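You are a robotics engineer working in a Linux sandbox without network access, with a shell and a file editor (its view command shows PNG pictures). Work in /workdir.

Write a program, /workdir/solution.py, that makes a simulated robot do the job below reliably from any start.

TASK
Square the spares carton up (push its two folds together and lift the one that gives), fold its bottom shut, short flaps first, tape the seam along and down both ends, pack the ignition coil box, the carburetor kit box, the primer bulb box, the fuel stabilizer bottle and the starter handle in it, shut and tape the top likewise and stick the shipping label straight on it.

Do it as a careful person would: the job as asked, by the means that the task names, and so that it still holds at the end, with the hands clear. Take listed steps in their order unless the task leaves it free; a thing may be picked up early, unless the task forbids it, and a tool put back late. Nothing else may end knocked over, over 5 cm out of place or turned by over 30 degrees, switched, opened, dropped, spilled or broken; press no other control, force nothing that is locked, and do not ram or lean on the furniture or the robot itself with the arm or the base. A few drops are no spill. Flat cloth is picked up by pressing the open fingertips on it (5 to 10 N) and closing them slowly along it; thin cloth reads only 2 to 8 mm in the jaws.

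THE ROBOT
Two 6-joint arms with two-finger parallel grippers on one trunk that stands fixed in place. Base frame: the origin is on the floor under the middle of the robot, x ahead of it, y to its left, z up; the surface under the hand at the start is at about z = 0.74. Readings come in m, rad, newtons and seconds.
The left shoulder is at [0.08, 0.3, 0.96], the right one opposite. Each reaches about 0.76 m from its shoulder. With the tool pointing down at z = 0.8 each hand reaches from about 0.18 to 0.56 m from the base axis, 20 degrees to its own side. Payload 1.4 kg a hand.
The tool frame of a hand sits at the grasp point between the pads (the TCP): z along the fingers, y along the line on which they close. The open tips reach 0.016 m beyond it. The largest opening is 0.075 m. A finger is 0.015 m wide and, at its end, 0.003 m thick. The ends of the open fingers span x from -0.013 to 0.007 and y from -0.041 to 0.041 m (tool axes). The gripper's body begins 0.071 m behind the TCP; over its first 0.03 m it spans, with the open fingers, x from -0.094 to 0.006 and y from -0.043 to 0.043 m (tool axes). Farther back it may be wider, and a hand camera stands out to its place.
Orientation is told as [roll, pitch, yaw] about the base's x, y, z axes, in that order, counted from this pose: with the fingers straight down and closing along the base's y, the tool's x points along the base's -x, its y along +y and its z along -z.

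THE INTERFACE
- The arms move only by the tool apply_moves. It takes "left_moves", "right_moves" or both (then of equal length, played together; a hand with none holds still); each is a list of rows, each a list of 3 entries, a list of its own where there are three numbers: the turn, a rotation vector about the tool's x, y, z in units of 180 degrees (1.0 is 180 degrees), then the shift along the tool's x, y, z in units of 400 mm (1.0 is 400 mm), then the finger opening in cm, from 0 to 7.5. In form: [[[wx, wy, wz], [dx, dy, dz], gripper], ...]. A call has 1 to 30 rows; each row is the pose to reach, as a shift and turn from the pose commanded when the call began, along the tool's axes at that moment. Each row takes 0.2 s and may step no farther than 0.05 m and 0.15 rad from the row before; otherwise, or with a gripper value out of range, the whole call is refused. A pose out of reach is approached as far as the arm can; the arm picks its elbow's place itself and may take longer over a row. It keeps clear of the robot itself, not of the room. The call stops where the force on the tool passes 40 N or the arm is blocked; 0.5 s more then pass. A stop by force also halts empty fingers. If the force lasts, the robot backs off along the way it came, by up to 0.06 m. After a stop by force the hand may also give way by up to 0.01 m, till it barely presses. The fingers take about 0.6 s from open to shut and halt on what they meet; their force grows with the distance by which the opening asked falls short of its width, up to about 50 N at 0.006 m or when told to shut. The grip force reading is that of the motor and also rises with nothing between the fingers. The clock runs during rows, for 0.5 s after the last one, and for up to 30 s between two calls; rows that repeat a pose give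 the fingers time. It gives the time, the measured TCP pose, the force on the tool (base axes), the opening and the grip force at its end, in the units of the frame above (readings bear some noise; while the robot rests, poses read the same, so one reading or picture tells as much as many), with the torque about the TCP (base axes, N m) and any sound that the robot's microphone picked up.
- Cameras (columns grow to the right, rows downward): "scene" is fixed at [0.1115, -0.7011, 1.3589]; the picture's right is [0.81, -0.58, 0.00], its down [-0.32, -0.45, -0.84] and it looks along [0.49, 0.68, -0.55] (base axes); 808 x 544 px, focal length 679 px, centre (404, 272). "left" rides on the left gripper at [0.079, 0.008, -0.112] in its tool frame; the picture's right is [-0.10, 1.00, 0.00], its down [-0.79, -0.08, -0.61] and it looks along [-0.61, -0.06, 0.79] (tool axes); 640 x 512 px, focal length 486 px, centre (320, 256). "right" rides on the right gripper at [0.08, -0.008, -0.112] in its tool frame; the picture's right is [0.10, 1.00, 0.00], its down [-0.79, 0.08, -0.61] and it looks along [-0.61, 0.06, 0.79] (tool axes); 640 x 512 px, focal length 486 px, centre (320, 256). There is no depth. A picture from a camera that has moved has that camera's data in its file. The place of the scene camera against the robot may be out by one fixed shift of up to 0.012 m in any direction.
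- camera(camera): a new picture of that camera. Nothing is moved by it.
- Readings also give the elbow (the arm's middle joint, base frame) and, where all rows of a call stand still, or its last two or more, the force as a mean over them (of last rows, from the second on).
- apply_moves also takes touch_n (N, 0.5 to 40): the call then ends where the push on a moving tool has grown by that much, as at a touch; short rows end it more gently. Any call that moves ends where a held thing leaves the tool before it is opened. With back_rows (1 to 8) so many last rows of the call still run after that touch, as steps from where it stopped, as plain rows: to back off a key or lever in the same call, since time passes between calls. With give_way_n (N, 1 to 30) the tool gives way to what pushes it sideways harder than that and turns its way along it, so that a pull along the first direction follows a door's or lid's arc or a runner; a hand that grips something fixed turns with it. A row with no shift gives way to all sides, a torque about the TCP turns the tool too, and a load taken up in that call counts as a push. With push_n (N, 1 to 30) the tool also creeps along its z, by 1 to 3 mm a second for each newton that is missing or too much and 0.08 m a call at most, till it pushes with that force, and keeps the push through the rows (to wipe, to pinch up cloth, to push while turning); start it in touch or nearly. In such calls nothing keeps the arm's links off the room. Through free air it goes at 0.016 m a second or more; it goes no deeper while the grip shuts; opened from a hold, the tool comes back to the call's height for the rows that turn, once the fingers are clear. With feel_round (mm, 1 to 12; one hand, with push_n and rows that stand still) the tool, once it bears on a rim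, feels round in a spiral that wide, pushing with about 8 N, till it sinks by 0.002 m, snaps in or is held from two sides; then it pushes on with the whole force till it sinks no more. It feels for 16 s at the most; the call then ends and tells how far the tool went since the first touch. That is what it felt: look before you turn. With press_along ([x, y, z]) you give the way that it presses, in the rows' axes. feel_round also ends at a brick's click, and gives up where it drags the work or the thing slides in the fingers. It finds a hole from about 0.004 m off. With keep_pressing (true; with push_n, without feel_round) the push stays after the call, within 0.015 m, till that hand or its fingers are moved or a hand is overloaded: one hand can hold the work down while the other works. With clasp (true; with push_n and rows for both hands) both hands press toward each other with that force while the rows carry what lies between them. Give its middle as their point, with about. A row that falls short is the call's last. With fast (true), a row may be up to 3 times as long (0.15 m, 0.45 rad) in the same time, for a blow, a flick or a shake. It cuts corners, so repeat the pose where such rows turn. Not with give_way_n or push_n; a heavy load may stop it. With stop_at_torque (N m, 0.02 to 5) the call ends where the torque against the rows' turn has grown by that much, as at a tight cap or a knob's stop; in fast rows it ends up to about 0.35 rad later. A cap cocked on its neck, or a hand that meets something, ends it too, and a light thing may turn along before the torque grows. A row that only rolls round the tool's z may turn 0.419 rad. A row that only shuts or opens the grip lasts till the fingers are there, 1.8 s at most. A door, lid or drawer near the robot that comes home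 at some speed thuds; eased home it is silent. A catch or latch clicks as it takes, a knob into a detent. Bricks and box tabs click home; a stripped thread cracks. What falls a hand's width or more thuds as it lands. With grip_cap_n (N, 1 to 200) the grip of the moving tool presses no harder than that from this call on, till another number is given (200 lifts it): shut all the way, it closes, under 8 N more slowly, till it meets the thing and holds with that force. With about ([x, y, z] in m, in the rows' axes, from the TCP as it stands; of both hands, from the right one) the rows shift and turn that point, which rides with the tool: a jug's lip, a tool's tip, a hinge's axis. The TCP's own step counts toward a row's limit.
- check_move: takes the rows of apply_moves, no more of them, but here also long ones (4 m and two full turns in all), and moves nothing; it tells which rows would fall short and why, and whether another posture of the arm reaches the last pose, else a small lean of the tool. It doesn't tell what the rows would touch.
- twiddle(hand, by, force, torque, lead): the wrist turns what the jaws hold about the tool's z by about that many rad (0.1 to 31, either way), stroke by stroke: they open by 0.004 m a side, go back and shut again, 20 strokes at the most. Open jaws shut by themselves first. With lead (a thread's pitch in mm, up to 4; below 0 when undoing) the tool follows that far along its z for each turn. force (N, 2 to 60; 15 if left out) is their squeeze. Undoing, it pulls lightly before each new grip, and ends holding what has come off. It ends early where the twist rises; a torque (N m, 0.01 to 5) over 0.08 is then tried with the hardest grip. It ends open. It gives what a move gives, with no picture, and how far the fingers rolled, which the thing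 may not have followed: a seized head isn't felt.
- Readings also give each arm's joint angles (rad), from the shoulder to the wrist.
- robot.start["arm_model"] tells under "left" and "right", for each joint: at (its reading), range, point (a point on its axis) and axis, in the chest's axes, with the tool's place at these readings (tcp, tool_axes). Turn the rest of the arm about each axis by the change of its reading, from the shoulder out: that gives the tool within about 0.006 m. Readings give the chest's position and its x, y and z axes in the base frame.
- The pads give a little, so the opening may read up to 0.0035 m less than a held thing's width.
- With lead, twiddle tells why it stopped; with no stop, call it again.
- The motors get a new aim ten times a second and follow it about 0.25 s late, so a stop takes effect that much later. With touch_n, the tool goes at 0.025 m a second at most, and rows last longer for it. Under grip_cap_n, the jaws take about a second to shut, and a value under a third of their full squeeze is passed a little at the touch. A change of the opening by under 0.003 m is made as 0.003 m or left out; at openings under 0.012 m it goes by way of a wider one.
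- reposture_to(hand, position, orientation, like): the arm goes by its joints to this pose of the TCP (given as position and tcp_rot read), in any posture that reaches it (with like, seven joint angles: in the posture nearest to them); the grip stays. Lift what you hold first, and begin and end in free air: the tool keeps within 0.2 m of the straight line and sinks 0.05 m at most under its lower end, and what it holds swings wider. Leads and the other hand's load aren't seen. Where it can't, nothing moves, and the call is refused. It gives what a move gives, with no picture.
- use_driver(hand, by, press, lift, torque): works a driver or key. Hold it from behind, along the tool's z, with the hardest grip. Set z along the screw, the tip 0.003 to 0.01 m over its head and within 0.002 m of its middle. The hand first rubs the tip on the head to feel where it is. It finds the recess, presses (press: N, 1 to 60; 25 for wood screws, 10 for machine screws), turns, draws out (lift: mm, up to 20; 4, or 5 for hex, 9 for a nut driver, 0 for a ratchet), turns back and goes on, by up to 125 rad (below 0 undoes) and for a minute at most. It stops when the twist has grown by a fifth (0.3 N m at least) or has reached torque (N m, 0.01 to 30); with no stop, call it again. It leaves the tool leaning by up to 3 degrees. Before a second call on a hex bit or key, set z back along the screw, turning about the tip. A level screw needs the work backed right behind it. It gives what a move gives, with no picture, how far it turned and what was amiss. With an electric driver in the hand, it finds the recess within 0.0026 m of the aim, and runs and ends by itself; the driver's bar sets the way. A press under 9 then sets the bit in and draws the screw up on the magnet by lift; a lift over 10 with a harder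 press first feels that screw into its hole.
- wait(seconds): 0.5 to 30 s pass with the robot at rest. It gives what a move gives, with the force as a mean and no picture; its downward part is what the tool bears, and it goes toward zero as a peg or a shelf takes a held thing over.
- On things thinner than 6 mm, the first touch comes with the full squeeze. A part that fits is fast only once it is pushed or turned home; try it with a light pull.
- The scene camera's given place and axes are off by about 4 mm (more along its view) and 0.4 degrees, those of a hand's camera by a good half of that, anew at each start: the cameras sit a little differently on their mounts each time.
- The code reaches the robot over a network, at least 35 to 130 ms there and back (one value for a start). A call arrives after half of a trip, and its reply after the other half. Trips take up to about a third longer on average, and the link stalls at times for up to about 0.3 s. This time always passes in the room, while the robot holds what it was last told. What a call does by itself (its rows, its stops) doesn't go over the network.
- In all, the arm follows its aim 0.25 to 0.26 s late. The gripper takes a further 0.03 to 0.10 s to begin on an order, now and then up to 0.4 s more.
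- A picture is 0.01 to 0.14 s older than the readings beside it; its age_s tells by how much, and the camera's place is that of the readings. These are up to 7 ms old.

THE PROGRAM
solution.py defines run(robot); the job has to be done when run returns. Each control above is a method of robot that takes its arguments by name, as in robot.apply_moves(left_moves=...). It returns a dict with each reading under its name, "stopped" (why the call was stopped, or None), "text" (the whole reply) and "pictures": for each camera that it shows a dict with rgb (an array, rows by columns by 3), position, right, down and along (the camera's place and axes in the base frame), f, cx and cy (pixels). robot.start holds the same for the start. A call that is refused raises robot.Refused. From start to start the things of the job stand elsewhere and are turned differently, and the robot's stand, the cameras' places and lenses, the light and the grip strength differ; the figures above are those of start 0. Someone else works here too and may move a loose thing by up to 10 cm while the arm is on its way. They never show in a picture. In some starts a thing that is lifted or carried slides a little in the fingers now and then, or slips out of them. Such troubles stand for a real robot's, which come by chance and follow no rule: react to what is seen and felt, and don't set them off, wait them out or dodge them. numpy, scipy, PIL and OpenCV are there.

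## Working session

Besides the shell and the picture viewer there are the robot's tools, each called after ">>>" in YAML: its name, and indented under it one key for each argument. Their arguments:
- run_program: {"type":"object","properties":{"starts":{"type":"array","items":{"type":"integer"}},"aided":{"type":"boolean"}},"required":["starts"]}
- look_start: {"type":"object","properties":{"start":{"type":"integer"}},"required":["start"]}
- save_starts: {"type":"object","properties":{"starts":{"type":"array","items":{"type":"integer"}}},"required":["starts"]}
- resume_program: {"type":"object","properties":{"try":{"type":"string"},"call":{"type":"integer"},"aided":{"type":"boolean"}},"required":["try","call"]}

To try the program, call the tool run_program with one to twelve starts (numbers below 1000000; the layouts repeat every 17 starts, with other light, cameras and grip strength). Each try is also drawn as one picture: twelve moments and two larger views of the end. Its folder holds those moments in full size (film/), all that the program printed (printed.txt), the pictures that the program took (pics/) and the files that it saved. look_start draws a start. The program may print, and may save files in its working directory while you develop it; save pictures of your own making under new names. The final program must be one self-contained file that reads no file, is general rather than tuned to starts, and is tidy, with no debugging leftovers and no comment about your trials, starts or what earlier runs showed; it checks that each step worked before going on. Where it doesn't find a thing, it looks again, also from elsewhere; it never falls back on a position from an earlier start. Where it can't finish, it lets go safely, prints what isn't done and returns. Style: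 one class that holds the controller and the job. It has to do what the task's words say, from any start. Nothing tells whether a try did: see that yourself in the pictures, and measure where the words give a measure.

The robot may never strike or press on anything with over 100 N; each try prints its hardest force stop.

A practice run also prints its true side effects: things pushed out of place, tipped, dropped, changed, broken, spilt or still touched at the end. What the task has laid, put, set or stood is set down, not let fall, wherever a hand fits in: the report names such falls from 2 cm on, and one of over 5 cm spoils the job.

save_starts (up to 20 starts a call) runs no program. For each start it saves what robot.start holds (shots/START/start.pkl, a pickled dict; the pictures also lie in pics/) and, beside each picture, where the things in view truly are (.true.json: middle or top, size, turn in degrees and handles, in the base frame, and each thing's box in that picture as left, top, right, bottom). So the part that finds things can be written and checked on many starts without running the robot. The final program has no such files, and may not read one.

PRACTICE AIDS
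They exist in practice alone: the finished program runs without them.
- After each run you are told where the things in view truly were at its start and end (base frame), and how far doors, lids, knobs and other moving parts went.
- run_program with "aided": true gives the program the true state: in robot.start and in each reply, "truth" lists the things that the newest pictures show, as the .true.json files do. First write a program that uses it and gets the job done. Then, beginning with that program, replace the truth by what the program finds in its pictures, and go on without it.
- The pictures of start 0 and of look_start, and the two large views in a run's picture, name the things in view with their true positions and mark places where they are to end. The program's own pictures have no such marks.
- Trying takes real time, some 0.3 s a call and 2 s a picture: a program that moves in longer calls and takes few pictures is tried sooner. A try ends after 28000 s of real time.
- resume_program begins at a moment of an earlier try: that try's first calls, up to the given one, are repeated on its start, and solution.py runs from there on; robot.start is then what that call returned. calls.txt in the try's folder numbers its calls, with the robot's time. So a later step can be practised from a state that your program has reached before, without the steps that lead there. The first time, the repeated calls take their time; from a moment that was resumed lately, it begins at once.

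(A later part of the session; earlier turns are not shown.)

```bash
cd /workdir && cat src/j_run.py src/f_arrange.py
```

```text
    # ------------------------------------------------------------ the whole job

    def open_top(self):
        self.stand(TOP, self.across)
        self.splay(TOP, SHORT, -80)

    def let_go(self):
        """Takes the hands off what they touch, and sets down what they hold where it came from."""
        self.move({h: [(*self.pose(h), None, ZERO)] for h in HANDS}, speed=0.05, strict=False)
        for h in HANDS:
            self.back_off(h)
        for h, hand in self.hand.items():
            if hand.load in WARES:
                self.put(h, self.homes[hand.load])

    def recover(self):
        """Lets go, and looks at the carton and for what has fallen. What fell over the carton and isn't beside it lies in it."""
        self.let_go()
        if self.across:
            self.see_carton()
        if self.astray:
            name, h = self.astray
            try:
                self.see(name, h)
            except RuntimeError:
                if name not in SPARES or not self.packed(name):
                    raise
            if name in SPARES:
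                self.homes.pop(name, None)
            self.astray = None

    def attempt(self, step, *args):
        """Does a step; after a failure it lets go, looks and tries again. Tells whether the step was done."""
        for self.failures in range(7):
            try:
                if self.failures:
                    self.recover()
                step(*args)
                return True
            except (RuntimeError, self.robot.Refused) as trouble:
                print("Trouble:", trouble)
                self.note()  #D
        return False

    def begin(self):
        self.survey()
        self.choose_places()

    def steps(self):
        def shut(end, name):
            return [(f"folding the {name}'s short flaps", self.shut_short, end),
                    (f"folding the {name}'s long flaps", self.shut_long, end), (f"taping the {name}", self.tape, end)]

        return [("finding the things", self.begin), ("squaring the carton up", self.square_up), *shut(BOTTOM, "bottom"),
                ("standing the carton upright", self.open_top), *[(f"packing the {name}", self.pack, name) for name in SPARES],
                *shut(TOP, "top"), ("labelling the carton", self.label), ("checking the label", self.check_label)]

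    def work(self, steps):
        while steps and self.attempt(*steps[0][1:]):
            self.mark(steps[0][0])  #D
            steps = steps[1:]
        if steps:
            self.attempt(self.let_go)
            print("Not done:", ", ".join(step[0] for step in steps))
        for h in HANDS:
            self.attempt(self.park, h)

    # ------------------------------------------------------------ handling things

    def take(self, h, name, grasp):
        """Grips a thing from above and lifts it."""
        ware, expected = WARES[name], jaw_width(name, grasp)
        self.approach(h, name, (grasp[0] + 0.065 * self.things[name].axes[2], grasp[1]), min(7.5, 100 * expected + 2.5))
        p, R = gripping(self.things[name], grasp)
        self.move({h: [(p + 0.024 * UP, R)]}, speed=0.08)
        self.settle(h, within=0.002)
        self.move({h: [(p,)]}, speed=0.04, hold=1)
        self.settle(h, within=0.002)
        self.nudge(h, grip=0, hold=5, strict=False, grip_cap_n=ware.squeeze)
        print("   grip", name[:7], self.reading[h + "_width"], self.reading[h + "_grasp_force"])  #D
        thing, width = self.things[name], self.reading[h + "_width"]
        if not -0.006 < width - expected < 0.004:
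            self.move({h: [(p, R), (p, R, min(7.5, 100 * width + 2.5))]}, speed=0.04, hold=3, strict=False)
            self.astray, self.doubts[name] = (name, h), self.doubts[name] + 1
            if name in SPARES and min(abs(width - ware.size[1:])) < 0.003:
                self.things[name] = lying(name, thing.origin, about(UP, heading(thing.axes[:, 0])) @ about(X, 90 * (thing.axes[2, 2] > 0.5)))
            raise RuntimeError(f"the {name} wasn't gripped as it should be")
        self.homes.setdefault(name, self.things.pop(name))
        self.doubts[name] = 0
        self.hold(h, name, grasp)
        self.nudge(h, 0.01 * UP, speed=0.03)
        self.nudge(h, 0.05 * UP, speed=0.08)
        self.see_held(h)

    def put(self, h, goal, rise=0.06):
        """Sets what a hand holds down from above."""
        hand, name = self.hand[h], self.hand[h].load
        self.travel(h, *gripping(altered(goal, origin=goal.origin + rise * UP), hand.grasp))
        self.see_held(h)
        if rise > 0.06:
            self.check_carton()
        p, R = gripping(goal, hand.grasp)
        for height, speed in ((rise, 0.08), (0.02, 0.08)):
            self.move({h: [(p + height * UP, R)]}, speed=speed)
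            self.settle(h, within=0.002)
        self.move({h: [(p + 0.004 * UP,)]}, speed=0.04)
        hand.weight = 0.0
        self.move({h: [(p, R, None, -0.5 * UP)]}, speed=0.03, hold=1)
        self.rep(h)  #D
        along = level(heading(R[:, 0]))
        self.nudge(h, along * ((p + R @ hand.contact - self.point(h)) @ along), speed=0.03, hold=1)
        self.rep(h)  #D
        opening, out = 100 * jaw_width(name, hand.grasp) + 0.9, 0.03 * unit(UP - R[:, 1] * R[2, 1] * (abs(R[2, 1]) > 0.5))
        self.hold(h)
        del self.homes[name]
        self.things[name] = lying(name, goal.origin, about(UP, heading(goal.axes[:, 0])), lowest(moved(SHAPES[name], goal.origin, goal.axes)))
        self.nudge(h, grip=opening, push=ZERO, hold=3)
        self.move({h: [(p + out,)]}, speed=0.05)
        self.move({h: [(p + out + (rise - 0.03) * UP,)]})

    def plan_move(self, name, goal, rise=0.06, leans=(0,)):
        """Which hand takes a spare to the goal, with which grasp, and how it lands there; None if neither can."""
        spare, thing, plans = SPARES[name], self.things[name], []
        way, end, tilt, ahead, lean, pitch = np.array(list(product(
            (0, 180), (0, 180), (-40, -30, -20, -15, -10, -5, 0, 10, 20, 30, 40), np.unique(np.linspace(*spare.stretch, 5)),
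            leans, (0, 7, -7) if len(leans) > 1 else (0,)))).T
        G = about(UP, way) @ about(Y, -tilt) @ about(X, 180)
        g = np.outer(ahead, X) + max(0.005, spare.size[2] - 0.019) * UP - G @ TIP
        A = goal.axes @ about(X, lean) @ about(Y, pitch) @ about(UP, end)
        o = goal.origin + np.outer(np.abs(A[:, 2, :2]) @ spare.size[:2] / 2, UP)
        boxes, table = self.obstacles(name)[1:], FURNITURE[:1]
        flaps = [(centre, axes, half + 0.015) for centre, axes, half in panels(self.carton)[8:] if rise > 0.06]
        take, put = (thing.origin + g @ thing.axes.T, thing.axes @ G), (o + np.einsum("nij,nj->ni", A, g), A @ G)
        costs = 8 * abs(ahead - np.mean(spare.stretch)) + abs(lean) / 100 + abs(tilt) / 300 + abs(pitch) / 50
        for h in HANDS:
            slack = 0.01 * level(heading(thing.origin - COLUMN * vec(1, SIDE[h], 1)))
            stages = [(put[0] + height * UP, put[1], boxes, table) for height in (0, rise / 3, rise)]
            stages += [(take[0] + shift, take[1], boxes + flaps, table) for shift in (ZERO, 0.065 * UP + slack)]
            k, worth = self.best(h, stages, costs, 100 * spare.width + 0.5)
            if k is not None:
                plans.append(SimpleNamespace(hand=h, grasp=(g[k], G[k]), goal=make_thing(o[k], A[k]), rise=rise, worth=worth))
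                print("   move plan", name[:7], h, way[k], end[k], tilt[k], ahead[k], lean[k], pitch[k], round(worth, 2))  #D
        return max(plans, key=lambda plan: plan.worth, default=None)

    def transfer(self, name, plan):
        self.park(OTHER[plan.hand])
        self.take(plan.hand, name, plan.grasp)
        self.put(plan.hand, plan.goal, plan.rise)

    # ------------------------------------------------------------ making room

    def on_table(self, points):
        """How far inside the table's edge points lie."""
        centre, axes, half = self.table
        return (half[:2] - np.abs((points[..., :2] - centre[:2]) @ axes[:2, :2])).min(-1)

    def fixtures(self):
        """The things on the table that mustn't be pushed."""
        return self.obstacles("carton", *SPARES)[len(FURNITURE):]

    def choose_places(self):
        """Where the carton is to stand: across the robot for most work, and slanted for the long flaps and the tape."""
        def worth(place, usual):
            room = min(box_distance(place.origin, self.fixtures()).min() - 0.175, self.on_table(place.origin) - 0.09, 0)
            return 3 * room - norm(place.origin[:2] - usual)

        def taping_worth(place):
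            p, R = zip(*gun_poses(GUN_GRASP, place), *gun_poses(GUN_GRASP, altered(place, origin=place.origin - FLAP * UP)))
            ease = self.ease("right", np.array(p), np.array(R), 2.2, self.obstacles("carton", "tape gun", *SPARES)).min()
            return worth(place, (0.42, -0.02)) + 0.08 * min(ease, 0.6) - abs(heading(place.axes[:, 0]) - 150) / 1000

        places = [standing(make_carton(vec(x, y, 0), about(UP, 90)))
                  for x, y in product(np.arange(0.37, 0.46, 0.01), np.arange(-0.06, 0.09, 0.02))]
        self.across = max(places, key=lambda place: worth(place, (0.39, 0)))
        self.hold("right", "tape gun", GUN_GRASP)
        self.slanted = max((shifted(place, (0, 0, twist)) for place, twist in product(places, (48, 54, 60))), key=taping_worth)
        self.hold("right")
        print("   places", self.across.origin, self.slanted.origin, heading(self.slanted.axes[:, 0]))  #D

    def work_zone(self):
        """Where no spare should lie: round the places of the carton, and behind them."""
        return [(self.across.origin + 0.2 * X, np.eye(3), vec(0.2, 0.15, 1))] + [
            box for place in (self.across, self.slanted) for box in disc(place.origin, 0.19, 1)]

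    def plan_drag(self, name, thing, half, changes, costs):
        """The best way to slide a thing of this half size by one of the changes (x, y, turn), as the changes along it."""
        grid = np.array(list(product(*[np.linspace(-size, size, int(size / 0.015) + 2) for size in half[:2]], [0])))
        grid, shares = grid @ about(UP, heading(thing.axes[:, 0])).T, np.linspace(0, 1, 13)[:, None]
        detours = np.r_[[ZERO], np.random.default_rng(0).normal(0, vec(0.05, 0.05, 15 * changes[:, 2].any()), (40, 3))]
        loose = self.obstacles(name, "tape gun", "label feeder", "leaflet")[len(FURNITURE):]
        found, least = None, np.inf
        for k in np.argsort(costs):
            if costs[k] < least:
                paths = shares * changes[k] + (1 - np.abs(2 * shares - 1)) * detours[:, None]
                middles = (thing.origin + paths) * vec(1, 1, 0) + (TABLE + 0.008) * UP
                points = middles[:, :, None] + (grid @ about(UP, -paths[..., 2].ravel())).reshape(*paths.shape[:2], -1, 3)
                hard = box_distance(points, self.fixtures()).min((2, 3))
                totals = (costs[k] + norm(detours / vec(0.3, 0.3, 150)) + 0.4 * (box_distance(points, loose).min((1, 2)) < 0.008).sum(1)
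                          + 200 * np.maximum(np.minimum(hard[0, 0] - 0.002 + 0.05 * shares.T, 0.02) - hard, 0).max(1)
                          + 100 * np.maximum(0.05 - self.on_table(middles)[:, 4:].min(1), 0))
                if totals.min() < least:
                    found, least = paths[totals.argmin()], totals.min()
        print("   drag plan", name[:7], found[6], found[-1], round(least, 2))  #D
        return found

    def plan_press(self, name, thing, path, options, above=0.05):
        """The tool poses in which the hands press on a thing along its path, or None. An option is {hand: spot from its middle}."""
        flat, boxes = name == "carton", self.obstacles(name)
        body = panels(thing) if flat else moved(SHAPES[name], thing.origin, thing.axes)
        top, turns = vec(*thing.origin[:2], TABLE + (2.5 * CARD if flat else SPARES[name].size[2])), self.turns[self.turns[:, 2, 2] < -0.4]

        def poses(spot, change, R, rise=0.0):
            return touching(top + vec(*change[:2], rise) + about(UP, change[2]) @ spot, UP, R), R

        def stages_of(option, h):
            stages = []
            for change, rise in [(path[0], above), (path[-1], above)] + [(change, 0) for change in path[::3]]:
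                spin = about(UP, change[2])
                stages.append((*poses(option[h], change, turns, rise), boxes, moved(body, top - spin @ top + vec(*change[:2], 0), spin)))
            return stages, 1 + turns[:, 2, 2]

        found, worth = self.share(options, stages_of)
        print("   press", name[:7], found and {h: turns[k][:, 2].round(1) for h, k in found[1].items()}, round(worth, 2))  #D
        return found and {h: [poses(found[0][h], change, turns[k]) for change in path] for h, k in found[1].items()}

    def drag(self, ways, rise):
        """Slides a thing over the table by pressing the fingertips on it; tells whether they have stayed on it."""
        self.move({h: [(way[0][0] + 0.01 * UP, way[0][1])] for h, way in ways.items()}, speed=0.06)
        self.settle(*ways, within=0.002)
        self.move({h: [way[0], (None, None, None, -7 * UP)] for h, way in ways.items()}, speed=0.04, hold=2)
        self.rep(*ways)  #D
        self.move({h: [(*b, None, 7 * (0.3 * unit(b[0] - a[0]) - UP)) for a, b in zip(way, way[1:])] for h, way in ways.items()},
                  speed=0.05, hold=1, strict=False)
        self.rep(*ways)  #D
        stayed = all(self.pose(h)[0][2] > way[-1][0][2] - 0.014 for h, way in ways.items())
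        self.move({h: [(*self.pose(h), None, ZERO), (self.pose(h)[0] + rise * UP,)] for h in ways}, speed=0.06)
        return stayed

    def drag_spare(self, name, path):
        old = self.things[name]
        ways = self.plan_press(name, old, path, [{h: -0.22 * SPARES[name].size[2] * unit(path[1])} for h in HANDS])
        if not ways:
            raise RuntimeError(f"the {name} is out of reach")
        (h, way), = ways.items()
        self.park(OTHER[h])
        if self.doubts.pop(name, 0) > 1:
            self.travel(h, way[0][0] + 0.05 * UP, way[0][1], 0)
        else:
            self.approach(h, name, ((way[0][0] + 0.05 * UP - old.origin) @ old.axes, old.axes.T @ way[0][1]), 0)
        stayed = self.drag({h: [(p + self.things[name].origin - old.origin, R) for p, R in way]}, 0.05)
        self.things[name] = shifted(old, path[-1 if stayed else 2])
        self.see(name, h)

    def topple(self, name):
        """Lays a spare flat that stands on a narrow side: grips it by its faces and sets it down leaning, so that it tips over."""
        thing, boxes, plans = self.things[name], self.obstacles(name)[1:], []
        top, middle = max(((c[2] + np.abs(R[2]) @ half, c) for c, R, half in moved(SHAPES[name], thing.origin, thing.axes)), key=lambda pair: pair[0])
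        edge = np.cross(thing.axes[:, 2], UP)
        way, tilt = np.array(list(product((0, 180), range(-40, 41, 10)))).T
        R = frame(UP, edge) @ about(UP, way) @ about(Y, -tilt) @ about(X, 180)
        g, G = (vec(*middle[:2], top - 0.017) - R @ TIP - thing.origin) @ thing.axes, thing.axes.T @ R
        for h, spot, lean, twist in product(HANDS, (middle, self.free_spots(name, middle, self.work_zone())[0][0]), (55, -55), (0, 45, -45)):
            goal = lying(name, spot, about(UP, twist) @ about(edge, lean) @ thing.axes)
            stages = [(at.origin + g @ at.axes.T + rise * UP, at.axes @ G, boxes, FURNITURE[:1]) for at in (thing, goal) for rise in (0, 0.065)]
            k, worth = self.best(h, stages, abs(tilt) / 100 + 10 * max(0.08 - box_distance(spot, boxes).min(), 0), 100 * SPARES[name].size[2] + 2)
            if k is not None:
                plans.append(SimpleNamespace(hand=h, grasp=(g[k], G[k]), goal=goal, rise=0.06, worth=worth))
        if not plans:
            raise RuntimeError(f"the {name} can't be laid flat")
        plan = self.good_enough(plans)
        self.transfer(name, plan)
        self.see(name, plan.hand)

    def free_spots(self, name, near, zone):
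        """Handy places for a spare outside the zone, the best first: the place, its bearing from the arm and its cost."""
        side, reach, bearing = np.array(list(product((1, -1), np.arange(0.26, 0.57, 0.05), range(-60, 125, 7)))).T
        spots = np.c_[COLUMN[0] + reach * cos(bearing), side * (COLUMN[1] + reach * sin(bearing)), np.full(len(side), TABLE)]
        room = np.minimum(box_distance(spots, self.obstacles(name)[1:]).min(1), self.on_table(spots) + 0.015)
        costs = (norm(spots - near) + 10 * np.maximum(0.09 - room, 0) + 3 * np.maximum(abs(reach - 0.37) - 0.06, 0)
                 + 0.3 * (side < 0) + (norm(spots - near) < 0.03) + 9 * (room < 0.06))
        inside = box_distance(spots, zone).min(1) < 0.055
        costs = costs + inside * (1 + 2 * norm(spots - spots[np.argmin(costs + 9 * inside)]))
        free = [k for k in np.argsort(costs) if room[k] > 0.06]
        if not free:
            raise RuntimeError(f"there is no room for the {name}")
        return spots[free], (side * bearing)[free], costs[free]

    def bring(self, name, zone):
        """Moves a spare to a handy place outside the zone: carries it where it can be gripped, else drags it.

        One that can't be made out may lean on something; pressed on and dragged, it comes to lie flat."""
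        thing, clear = self.things[name], self.doubts[name] < 2
        if thing.axes[2, 2] < 0.5:
            if clear:
                return self.topple(name)
            thing = self.things[name] = lying(name, thing.origin + thing.axes @ SPARES[name].middle, np.eye(3))
        spots, bearings, costs = self.free_spots(name, thing.origin, zone)
        for (spot, bearing), twist in product(zip(spots[:8], bearings) if clear and self.plan_move(name, thing) else [], (0, 45, -45)):
            plan = self.plan_move(name, make_thing(spot, about(UP, bearing + twist)))
            if plan and plan.worth > 0:
                return self.transfer(name, plan)
        shifts = (spots - thing.origin) * vec(1, 1, 0)
        return self.drag_spare(name, self.plan_drag(name, thing, SPARES[name].size / 2, shifts, 3 * costs + 60 * np.maximum(norm(shifts) - 0.25, 0)))

    def plan_sliding(self, carton, patience, above):
        """The path on which the flat carton goes to where both hands get at its folds, and where the hands may press on it."""
        goals = np.array([(*carton.origin[:2], heading(carton.axes[:, 0])),
                          *product(np.arange(0.33, 0.46, 0.03), np.arange(-0.06, 0.13, 0.03), range(-125, -54, 10))])
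        changes, costs = wrap(goals - goals[0]), np.abs(wrap(goals - vec(0.38, 0, -85))) @ vec(10, 6, 0.02)
        worths = [self.square_worth(shifted(carton, change)) for change in changes]
        path = self.plan_drag("carton", carton, FLAT, changes, costs - (norm(changes) == 0) / patience + np.interp(worths, (-3, 0, 0.6), (30, 2, 0)))
        options = [{h: 0.09 * SIDE[h] * level(90 + twist - path[-1][2] / 2) for h in HANDS} for twist in (0, 25, -25)]
        if not path.any() or self.plan_press("carton", carton, path, options, above):
            return path, options
        return self.plan_drag("carton", carton, FLAT, changes[1:] * vec(1, 1, 0), costs[1:]), [{h: ZERO} for h in HANDS]

    def clear(self, zone):
        """Takes all spares out of a zone."""
        for _ in range(12):
            inside = [name for name in SPARES if box_distance(
                self.things[name].origin + SPARES[name].balls[:, :3] @ self.things[name].axes.T, zone).min() < SPARES[name].size[2] / 2]
            print("   astray", inside)  #D
            if not inside:
                return
            self.bring(min(inside, key=lambda name: norm(self.things[name].origin - COLUMN)), zone)
        raise RuntimeError("the work place couldn't be cleared")

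    def arrange(self):
        """Clears the work place of spares, and slides the flat carton there."""
        for slides in range(5):
            flat, rise = opened(self.carton, 2.0), 0.04 + WIDTH * sin(self.carton.skew)
            path, options = self.plan_sliding(flat, 1 / (1 + slides), rise)
            zone = [(c.origin, about(UP, heading(c.axes[:, 0])), FLAT + 0.01) for c in (shifted(flat, change) for change in path)]
            origin, axes, _ = zone[-1]
            self.clear(zone[2:] * bool(path.any()) + [(origin - 0.025 * axes[:, 0], axes, FLAT + vec(0.03, 0.01, 0)),
                                                      (origin - FLAT[0] * axes[:, 0], axes, vec(0.1, 0.07, 1))] + self.work_zone())
            if not path.any():
                return
            ways = self.plan_press("carton", flat, path, options, rise)
            if ways:
                self.reach({h: [(way[0][0] + rise * UP, way[0][1], 0)] for h, way in ways.items()})
                self.drag(ways, rise)
                self.carton, self.maybe = shifted(self.carton, path[-1]), [shifted(flat, path[-1]), self.carton]
                self.see_carton()
        raise RuntimeError("the flat carton couldn't be slid to the work place")
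```

```bash
cd /workdir && cat src/i_pack.py src/z_dev.py e32.py; cat p16.sh
```

```text
    # ------------------------------------------------------------ packing

    def plan_stowing(self, name):
        axes, slot = about(UP, heading(seam(self.carton, 90)[1])), SPARES[name].slot
        goal = make_thing(self.carton.origin - (HEIGHT / 2 - 1.5 * CARD) * UP + axes @ slot, axes)
        return self.plan_move(name, goal, HEIGHT + 0.03 - slot[2], np.sign(slot[1]) * vec(0, 5, 10, 14, 17))

    def packed(self, name):
        return box_distance(self.things[name].origin, [(self.carton.origin, self.carton.axes, vec(LENGTH, WIDTH, 1) / 2)])[0] < 0

    def pack(self, name):
        for tries in range(5):
            if self.packed(name):
                return
            self.stand(TOP, self.across)
            plan = self.things[name].axes[2, 2] > 0.5 and self.doubts[name] < 2 and self.plan_stowing(name)
            if plan and (plan.worth > 0.3 or tries):
                self.transfer(name, plan)
                self.trace("packed", plan.hand)  #D
                self.see_carton()
            else:
                self.bring(name, self.work_zone())
        raise RuntimeError(f"the {name} can't be put into the carton")

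    # ------------------------------------------------------------ the label

    @staticmethod
    def label_spot(carton, pinch):
        """Where the label is to lie: lengthwise on one of the flaps, with its y away from the end that is pinched."""
        top, along = seam(carton, 70)
        return make_thing(top + pinch.flap * LABEL_ASIDE * np.cross(along, UP), about(UP, heading(along) - 90))

    def label_pose(self, carton, pinch, angle, rise=0.0, back=0.0):
        """The tool pose in which the label's free end lies on its spot and the label rises from there at this angle."""
        span = 0.99 * (LABEL[1] - pinch.depth)
        place = vec(pinch.aside, LABEL[1] / 2 - span * cos(angle), span * sin(angle) + rise) - back * level(heading(pinch.axes[:, 2]))
        return gripping(self.label_spot(carton, pinch), (place - pinch.axes @ TIP, pinch.axes))

    def plan_label(self, name, bearing):
        """How the right hand pinches the label, by its end or else by a corner, so that it can also lay it on the carton
        when that has this bearing. The fingers meet the label tilted; it then lies in their plane, which slopes as it is laid."""
        thing, feeder, carton = self.things[name], self.things["label feeder"], standing(self.carton, origin=self.across.origin)
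        carton = shifted(carton, (0, 0, wrap(bearing - heading(carton.axes[:, 0]), 180)))
        depth, least = (0.022, 14) if name == "label" else (0.014, 28)
        skew, tilt, flip, slope = np.array(list(product((0, 45, -45, 60, -60, 75, -75), range(least, 50, 7), (0, 180), (12, 20, 28, 35)))).T
        G, flat = (about(UP, skew) @ about(X, -90 - angle) @ about(UP, flip) for angle in (tilt, 0))
        peel = np.where(skew[:, None] == 0, PEEL, CORNER_PEEL)
        pinches = [SimpleNamespace(aside=0.026 * np.sign(a), depth=depth, flap=1 if a > 0 else -1, slope=b, axes=about(X, -b) @ R, peel=c)
                   for a, b, c, R in zip(skew, slope, peel, flat)]
        g, back = LABEL_END + np.outer([pinch.aside for pinch in pinches], X) + depth * Y - G @ TIP, -flat[:, :, 2]
        boxes = self.obstacles("carton", "label feeder", "label", *SPARES) + moved(SHAPES["label feeder"][:1], feeder.origin, feeder.axes)
        stages = [(thing.origin + (g + shift) @ thing.axes.T, thing.axes @ G, boxes + panels(carton)) for shift in (ZERO, 0.04 * back, peel)]
        stages += [(*map(np.array, zip(*[self.label_pose(shifted(carton, (0, 0, twist)), pinch, *stage) for pinch in pinches])),
                    boxes, panels(carton)) for stage, twist in product(LAYING, (-4, 4))]
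        k, worth = self.best("right", stages, (tilt - least + abs(slope - 28)) / 25 + abs(skew) / 40 + (80 - bearing) / 100, 0)
        print("   label plan", bearing, k is not None and (skew[k], tilt[k], flip[k], slope[k]), round(worth, 2))  #D
        return SimpleNamespace(worth=worth, place=carton, way=k is not None and (g[k], G[k], back[k], pinches[k]))

    def see_label(self):
        """Looks whether the label juts from the feeder or has dropped against its front, and tells which of the two to go by."""
        feeder, pictures = self.things["label feeder"], [self.photo("scene")]
        edge = vec(*feeder.origin[:2], TABLE) + feeder.axes @ FEEDER_EDGE
        for facing in (-feeder.axes[:, 1], UP):
            pictures += self.view("right", edge, 0.3, facing=facing)
        guesses = [feeder]
        for lean in range(45, 86, 5):
            axes = feeder.axes @ about(X, lean) @ about(UP, 180)
            foot = edge + axes[:, 1] * FEEDER_EDGE[2] / sin(lean)
            guesses.append(make_thing(foot - axes @ (LABEL_END + LABEL[1] * Y), axes))
        self.things.pop("label", None)
        label, share = max((self.match("label", guess, pictures, spread=(0.015, 0.015, 8, 0.008)) for guess in guesses),
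                           key=lambda found: found[1])
        print("   label lies", label.origin + label.axes @ LABEL_BOX[0], label.axes[:, 2], round(share, 2), label.seen)  #D
        if share < 0.5:
            raise RuntimeError("the label is neither on the feeder nor against it")
        if label.axes[2, 2] > 0.9:
            return "label feeder"
        self.things["label"] = label
        return "label"

    def take_label(self, name, place, axes, back, pinch):
        """Pinches the label, coming along its plane, and draws it off the feeder."""
        self.nudge("right", grip=0, hold=6, grip_cap_n=200)
        self.empty_grip = self.reading["right_grasp_force"]
        self.approach("right", name, (place + (pinch.depth + 0.021) * back, axes), 3.0)
        thing = self.things[name]
        self.move({"right": [gripping(thing, (place + (pinch.depth + 0.011) * back, axes))]}, speed=0.04)
        self.settle("right")
        self.move({"right": [gripping(thing, (place, axes))]}, speed=0.04)
        self.trace("at label", "right")  #D
        self.nudge("right", grip=0, hold=5, strict=False, grip_cap_n=200)
        print("   label grip", self.reading["right_width"], self.reading["right_grasp_force"], self.empty_grip)  #D
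        self.trace("pinched", "right")  #D
        self.hold("right", "label")
        self.pinch = pinch
        self.things.pop("label", None)
        self.nudge("right", thing.axes @ pinch.peel, speed=0.05, strict=False)
        self.trace("peeled", "right")  #D
        hanging = np.array(list(product((-0.025 - pinch.aside, 0.025 - pinch.aside), (0.04, 0.07, 0.1), [0]))) @ about(X, pinch.slope + DROOP)
        self.hand["right"].held = np.c_[hanging @ pinch.axes + TIP, np.full(6, 0.015)]

    def see_pinch(self):
        """Looks from the left hand how far the label has turned between the fingers, so that it is laid straight all the same."""
        pinch, (p, R), sloped = self.pinch, self.pose("right"), about(X, -self.pinch.slope)

        def sheet(change):
            axes = R @ pinch.axes.T @ sloped @ about(UP, change[2]) @ about(X, -DROOP - change[3])
            return p + R @ TIP + axes @ vec(change[0] - pinch.aside, change[1] + LABEL[1] / 2 - pinch.depth, 0), axes, LABEL_BOX[2]

        middle, axes, _ = sheet(np.zeros(4))
        pictures = self.view("left", middle, 0.28, facing=axes[:, 2], held=False)
        change, share, seen = max((fit(lambda trial: [([sheet(trial)], "white")], vec(0, 0, twist, 0), vec(0.006, 0.006, 20, 5), pictures,
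                                       FAR, FURNITURE) for twist in (0, 18, -18)), key=lambda found: found[1])
        t = self.seen.get("shipping label"); print("   pinch seen", f"#{self.n}", change, round(share, 2), seen, round(heading(sheet(change)[1][:, 0]), 1), t and (t["yaw"], t["tilt"], (t["centre"] - sheet(change)[0]).round(3)))  #D
        for part in (1, 0.75, 0.5, 0.25) if share > 0.5 and seen > 30 and abs(change[2]) > 3 else ():
            turned = altered(pinch, axes=sloped @ about(UP, -part * change[2]) @ sloped.T @ pinch.axes)
            if all(self.solve("right", *self.label_pose(self.carton, turned, *stage))[1][0] > 0.02 for stage in LAYING):
                self.pinch = turned
                return

    def lay_label(self):
        """Lands the label's free end, lowers it taut, and lets go while the left hand holds it down."""
        def pose(*stage):
            return self.label_pose(self.carton, self.pinch, *stage)

        spot, boxes, steep = self.label_spot(self.carton, self.pinch), self.obstacles("carton"), self.pinch.slope + DROOP
        (across, along, _), spots = spot.axes.T, touching(spot.origin, UP, self.turns)
        self.travel("right", *pose(steep, 0.03))
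        self.see_pinch()
        low = arm_balls(self.arm["right"], self.solve("right", *pose(5))[0], hand_balls(-1, 0))
        k, _ = self.best("left", [(spots + x * along + z * UP, self.turns, boxes, panels(self.carton), other)
                                  for x, z, other in ((0.035, 0, low), (0.035, 0.03, low), (-0.05, 0, None))],
                         1 + self.turns[:, :, 2] @ unit(UP + 0.5 * along))
        if k is None:
            raise RuntimeError("the left hand can't press the label on")
        self.move({"right": [pose(steep, 0.03)]}, speed=0.06)
        self.check_carton()
        self.settle("right")
        self.trace("over spot", "right", "left")  #D
        self.move({"right": [pose(angle) for angle in np.linspace(steep, 5, 6)]}, speed=0.04)
        self.hold("right")
        self.travel("left", spots[k] + 0.035 * along + 0.03 * UP, self.turns[k], 0)
        self.move({"left": [(spots[k] + 0.035 * along,), (None, None, None, -6 * UP)]}, speed=0.05)
        self.nudge("right", grip=1.0, hold=2)
        self.move({"right": [pose(5, 0, 0.04), pose(5, 0.04, 0.04)]}, speed=0.04)
        self.park("right")
        way = [(None, None, None, ZERO), (self.aim("left")[0] + 0.008 * UP,)]
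        for i, x in enumerate(np.linspace(0.047, -0.047, 6)):
            for y in (0.025, 0, -0.025)[::1 - 2 * (i % 2)]:
                p = spots[k] + x * along + y * across
                way += [(p + gap * UP, None, None, -push * UP) for gap, push in (
                    (0.008, 0), (0, 2.4), (0, 4.8), (0, 4.8), (0, 2.4), (0.008, 0))]
        self.move({"left": way}, speed=0.14)
        self.nudge("left", 0.04 * UP)
        self.trace("labelled", "left")  #D

    def label(self):
        if not self.hand["right"].load:
            name = self.see_label() if self.failures else "label feeder"
            plan = self.good_enough((self.plan_label(name, bearing) for bearing in range(80, 19, -10)), 0.7)
            if not plan.way:
                raise RuntimeError("the label is out of reach")
            self.stand(TOP, plan.place)
            self.park("left")
            self.take_label(name, *plan.way)
        self.lay_label()

    def check_label(self):
        """Looks whether the label lies straight on the top."""
        self.see_carton()
        guess = self.label_spot(self.carton, self.pinch)
        pictures = [picture for h in HANDS for picture in self.view(h, guess.origin, 0.3, facing=UP)]
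        change, share, seen = fit(lambda trial: [(moved([(ZERO, *LABEL_BOX[1:])], **vars(shifted(guess, trial))), "white")],
                                  ZERO, POSE_SPREAD, pictures, FAR, FURNITURE)
        print("   label seen", change, round(share, 2), seen, self.T.get("shipping label", {}).get("yaw"))  #D
        if share < 0.5 or abs(change[2]) > 8:
            raise RuntimeError("the label doesn't lie straight on the carton")


from scipy.optimize import least_squares
import pickle, os, time as _time, traceback
np.set_printoptions(precision=4, suppress=True, linewidth=220)
_LOG = open("log.txt", "w") if os.getcwd() != "/workdir" else __import__("sys").stdout
_print = print
def print(*a): _LOG.write(" ".join(str(x) for x in a) + "\n"); _LOG.flush()
WN = ["front", "right", "back", "left"]
class Spy:
    def __init__(s, robot, dev): s.robot, s.dev, s.start, s.Refused = robot, dev, robot.start, robot.Refused
    def __getattr__(s, name):
        def call(**kw):
            r = getattr(s.robot, name)(**kw); s.dev.n += 1; s.dev.upd(r)
            x = [l for l in r.get("text", "").split("\n") if l and not l.startswith(("t:", "left_", "right_", "chest", "right joints", "left joints", "stops so far"))]
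            if r.get("stopped") or "out of reach" in r.get("text", ""): print("  STOP", s.dev.n, x)
            elif name != "camera" and x: print("  TEXT", s.dev.n, x)
            return r
        return call
def true_pose(t, n): return vec(*t["centre"][:2], t["yaw"] - 90 * (n == "starter handle"))
class Dev(Packer):
    def __init__(s, robot, state=None):
        s.n = 0; s.k = 0; s.T = {}; s.seen = {}; s.upd(robot.start); s._fake = getattr(robot, "rows", None) == 0
        start = robot.start
        if state:
            first = pickle.load(open(f"/workdir/runs/{state[0]}/pics.pkl", "rb"))
            robot.start = start = dict(first, **{k: v for k, v in start.items() if k != "pictures"})
        else: pickle.dump(start, open("pics.pkl", "wb"))
        super().__init__(Spy(robot, s))
        if state:
            pickle.dump(first, open("pics.pkl", "wb"))
            f = open(f"/workdir/runs/{state[0]}/states.pkl", "rb"); got = None
            try:
                while True:
                    n, b = pickle.load(f)
                    if n <= state[1]: got = b
            except EOFError: pass
            s.__dict__.update(pickle.loads(got)); s.n = state[1]
            for c in [s.carton, s.across, s.slanted, *s.maybe]:
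                if c and not hasattr(c, "taped"): c.taped = ()
            for h in HANDS:
                if not hasattr(s.hand[h], "grasp"): s.hold(h)
    def upd(s, r):
        if r.get("truth"): s.seen = {t["name"].replace("red ", ""): t for t in r["truth"]}; s.T.update(s.seen)
    def keep(s, picture, shot, cover):
        if s._fake: return
        rec = dict(n=s.n, t=s.reading["t"], png=cv2.imencode(".png", shot["rgb"], [16, 1])[1], cover=np.float32(cover), truth=s.seen,
                   **{k: v for k, v in vars(picture).items() if k != "image"})
        picture.n = s.n
        with open("pics.pkl", "ab") as f: pickle.dump(rec, f)
    def off(s, name, thing):
        if name == "carton":
            c = s.true_carton(s.T)
            if c is None: return "?"
            R = thing.axes @ c.axes.T
            return "%.0f %.0f %.0f mm %.1f deg sk %.0f/%.0f" % (*(1e3 * (thing.origin - c.origin)), np.degrees(rotvec_of(R))[2], thing.skew, c.skew)
        if name not in s.T: return "at %.3f %.3f %.0f" % (*thing.origin[:2], heading(thing.axes[:, 0]))
        t = true_pose(s.T[name], name)
        return "%.0f %.0f mm %.1f deg" % (*(1e3 * (thing.origin[:2] - t[:2])), wrap(heading(thing.axes[:, 0]) - t[2], 180 if "box" in name else 360))
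    def judge(s, name, found):
        print("   find", name[:7], f"#{s.n}", " | ".join(s.off(name, t) + " %.2f %d" % (sh, t.seen) for t, sh in sorted(found, key=lambda x: -x[1])[:2]))
    def mark(s, name):
        print("MARK", name, "call", s.n, "t", s.reading["t"], "cpu %.0f" % _time.process_time()); s.save()
    def save(s):
        b = pickle.dumps({k: v for k, v in s.__dict__.items() if k not in ("robot", "reading", "turns") and not k.startswith("_") and not callable(v)})
        with open("states.pkl", "ab") as f: pickle.dump((s.n, b), f)
    def play(s, rows, **kw):
        s.save()
        try: return super().play(rows, **kw)
        finally: s.save()
    def true_carton(s, T=None):
        T = s.seen if T is None else T
        c = altered(s.carton) if s.carton else make_carton(ZERO, np.eye(3), 2.); c.flaps = c.flaps.copy(); names = {"spares carton": 0}
        for i, w in enumerate(WN):
            if i: names[f"spares carton {w} wall"] = i
            for e, en in enumerate(("bottom", "top")):
                n = f"spares carton {w} {en} flap"; names[n] = 4 + 4 * e + i
                if n in T: c.flaps[e, i] = T[n]["now"]
            if i and f"spares carton {w} wall" in T: a = T[f"spares carton {w} wall"]["now"]; c.skew = 180 - a if i == 2 else a
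        c0 = altered(c, origin=ZERO, axes=np.eye(3)); P = panels(c0); A, B = [], []
        for n, k in names.items():
            if n in T:
                A.append(P[k][0]); B.append(T[n]["centre"])
                if k >= 4: A.append(flap_frame(c0, k // 4 - 1, k % 4, 0)[0]); B.append(T[n]["pivot"])
        if len(A) < 4: return None
        A, B = np.array(A), np.array(B); R = Rotation.align_vectors(B - B.mean(0), A - A.mean(0))[0].as_matrix()
        c.axes, c.origin = R, B.mean(0) - R @ A.mean(0); c.known = [k for n, k in names.items() if n in T]
        return c
    def show(s, c):
        if c is None: return "unseen"
        z = c.axes[:, 2]; f = lambda e: " ".join("%d" % c.flaps[e, i] if 4 + 4 * e + i in getattr(c, "known", range(12)) else "?" for i in range(4))
        return f"at {c.origin.round(3)} x {heading(c.axes[:, 0]):.1f} z {z.round(2)} skew {c.skew:.0f} bot [{f(0)}] top [{f(1)}]"
    def rep(s, *hands):
        for h in hands or HANDS:
            (p, R), (a, Ra) = s.pose(h), s.aim(h)
            print(f"  #{s.n} t={s.reading['t']} {h[0]} pt", s.point(h).round(3), "e", (1e3 * (s.point(h) - a - Ra @ s.hand[h].contact)).round(1), "deg", np.degrees(rotvec_of(R @ Ra.T)).round(1), "F", s.reading[h + "_ft_force"], "w", s.reading[h + "_width"], s.reading[h + "_grasp_force"])
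    def snap(s, name, *cams):
        s.k += 1; T = {}
        for c in cams or ("scene",):
            p = s.robot.camera(camera=c)["pictures"][c]; T.update(s.seen)
            cv2.imwrite(f"s{s.k:02d}_{name}_{c}.jpg", np.ascontiguousarray(p["rgb"][:, :, ::-1]), [1, 90])
        c = s.true_carton(T); print("==", name, f"#{s.n}", s.show(c)); return c
    def true_things(s):
        s.things = {n: make_thing(vec(*t["centre"][:2], TABLE if n not in SPARES else t["foot_top_z"][0]), about(UP, true_pose(t, n)[2])) for n, t in s.T.items() if n in SHAPES}
    def trace(s, name, *cams):
        s.snap(name, "scene", *cams); s.rep()
    def sweep(s,works,goal):
        ok=super().sweep(works,goal)
        if s._fake:
            s.move({w.hand:[w.at(goal)] for w in works})
            for w in works: w.angle=goal
        return ok or s._fake
    def note(s):
        print("    at", " < ".join(f"{f.name}:{f.lineno}" for f in traceback.extract_tb(__import__("sys").exc_info()[2])[::-1][:5]), f"#{s.n}"); s.snap("trouble")
def run(robot):
    d = Dev(robot)
    try: d.work(d.steps())
    except Exception: print(traceback.format_exc()[-900:])
    d.snap("end")
#!/bin/bash
a=(); b=(); i=0; for s in "$@"; do if ((i++ % 2)); then b+=($s); else a+=($s); fi; done
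(python3 p16.py ${a[@]} > tmp/o1.txt 2>&1 &  python3 p16.py ${b[@]} > tmp/o2.txt 2>&1; wait); cat tmp/o1.txt tmp/o2.txt | sed 's/#1000000//g;s/  */ /g' | cut -c1-${W:-260}
```

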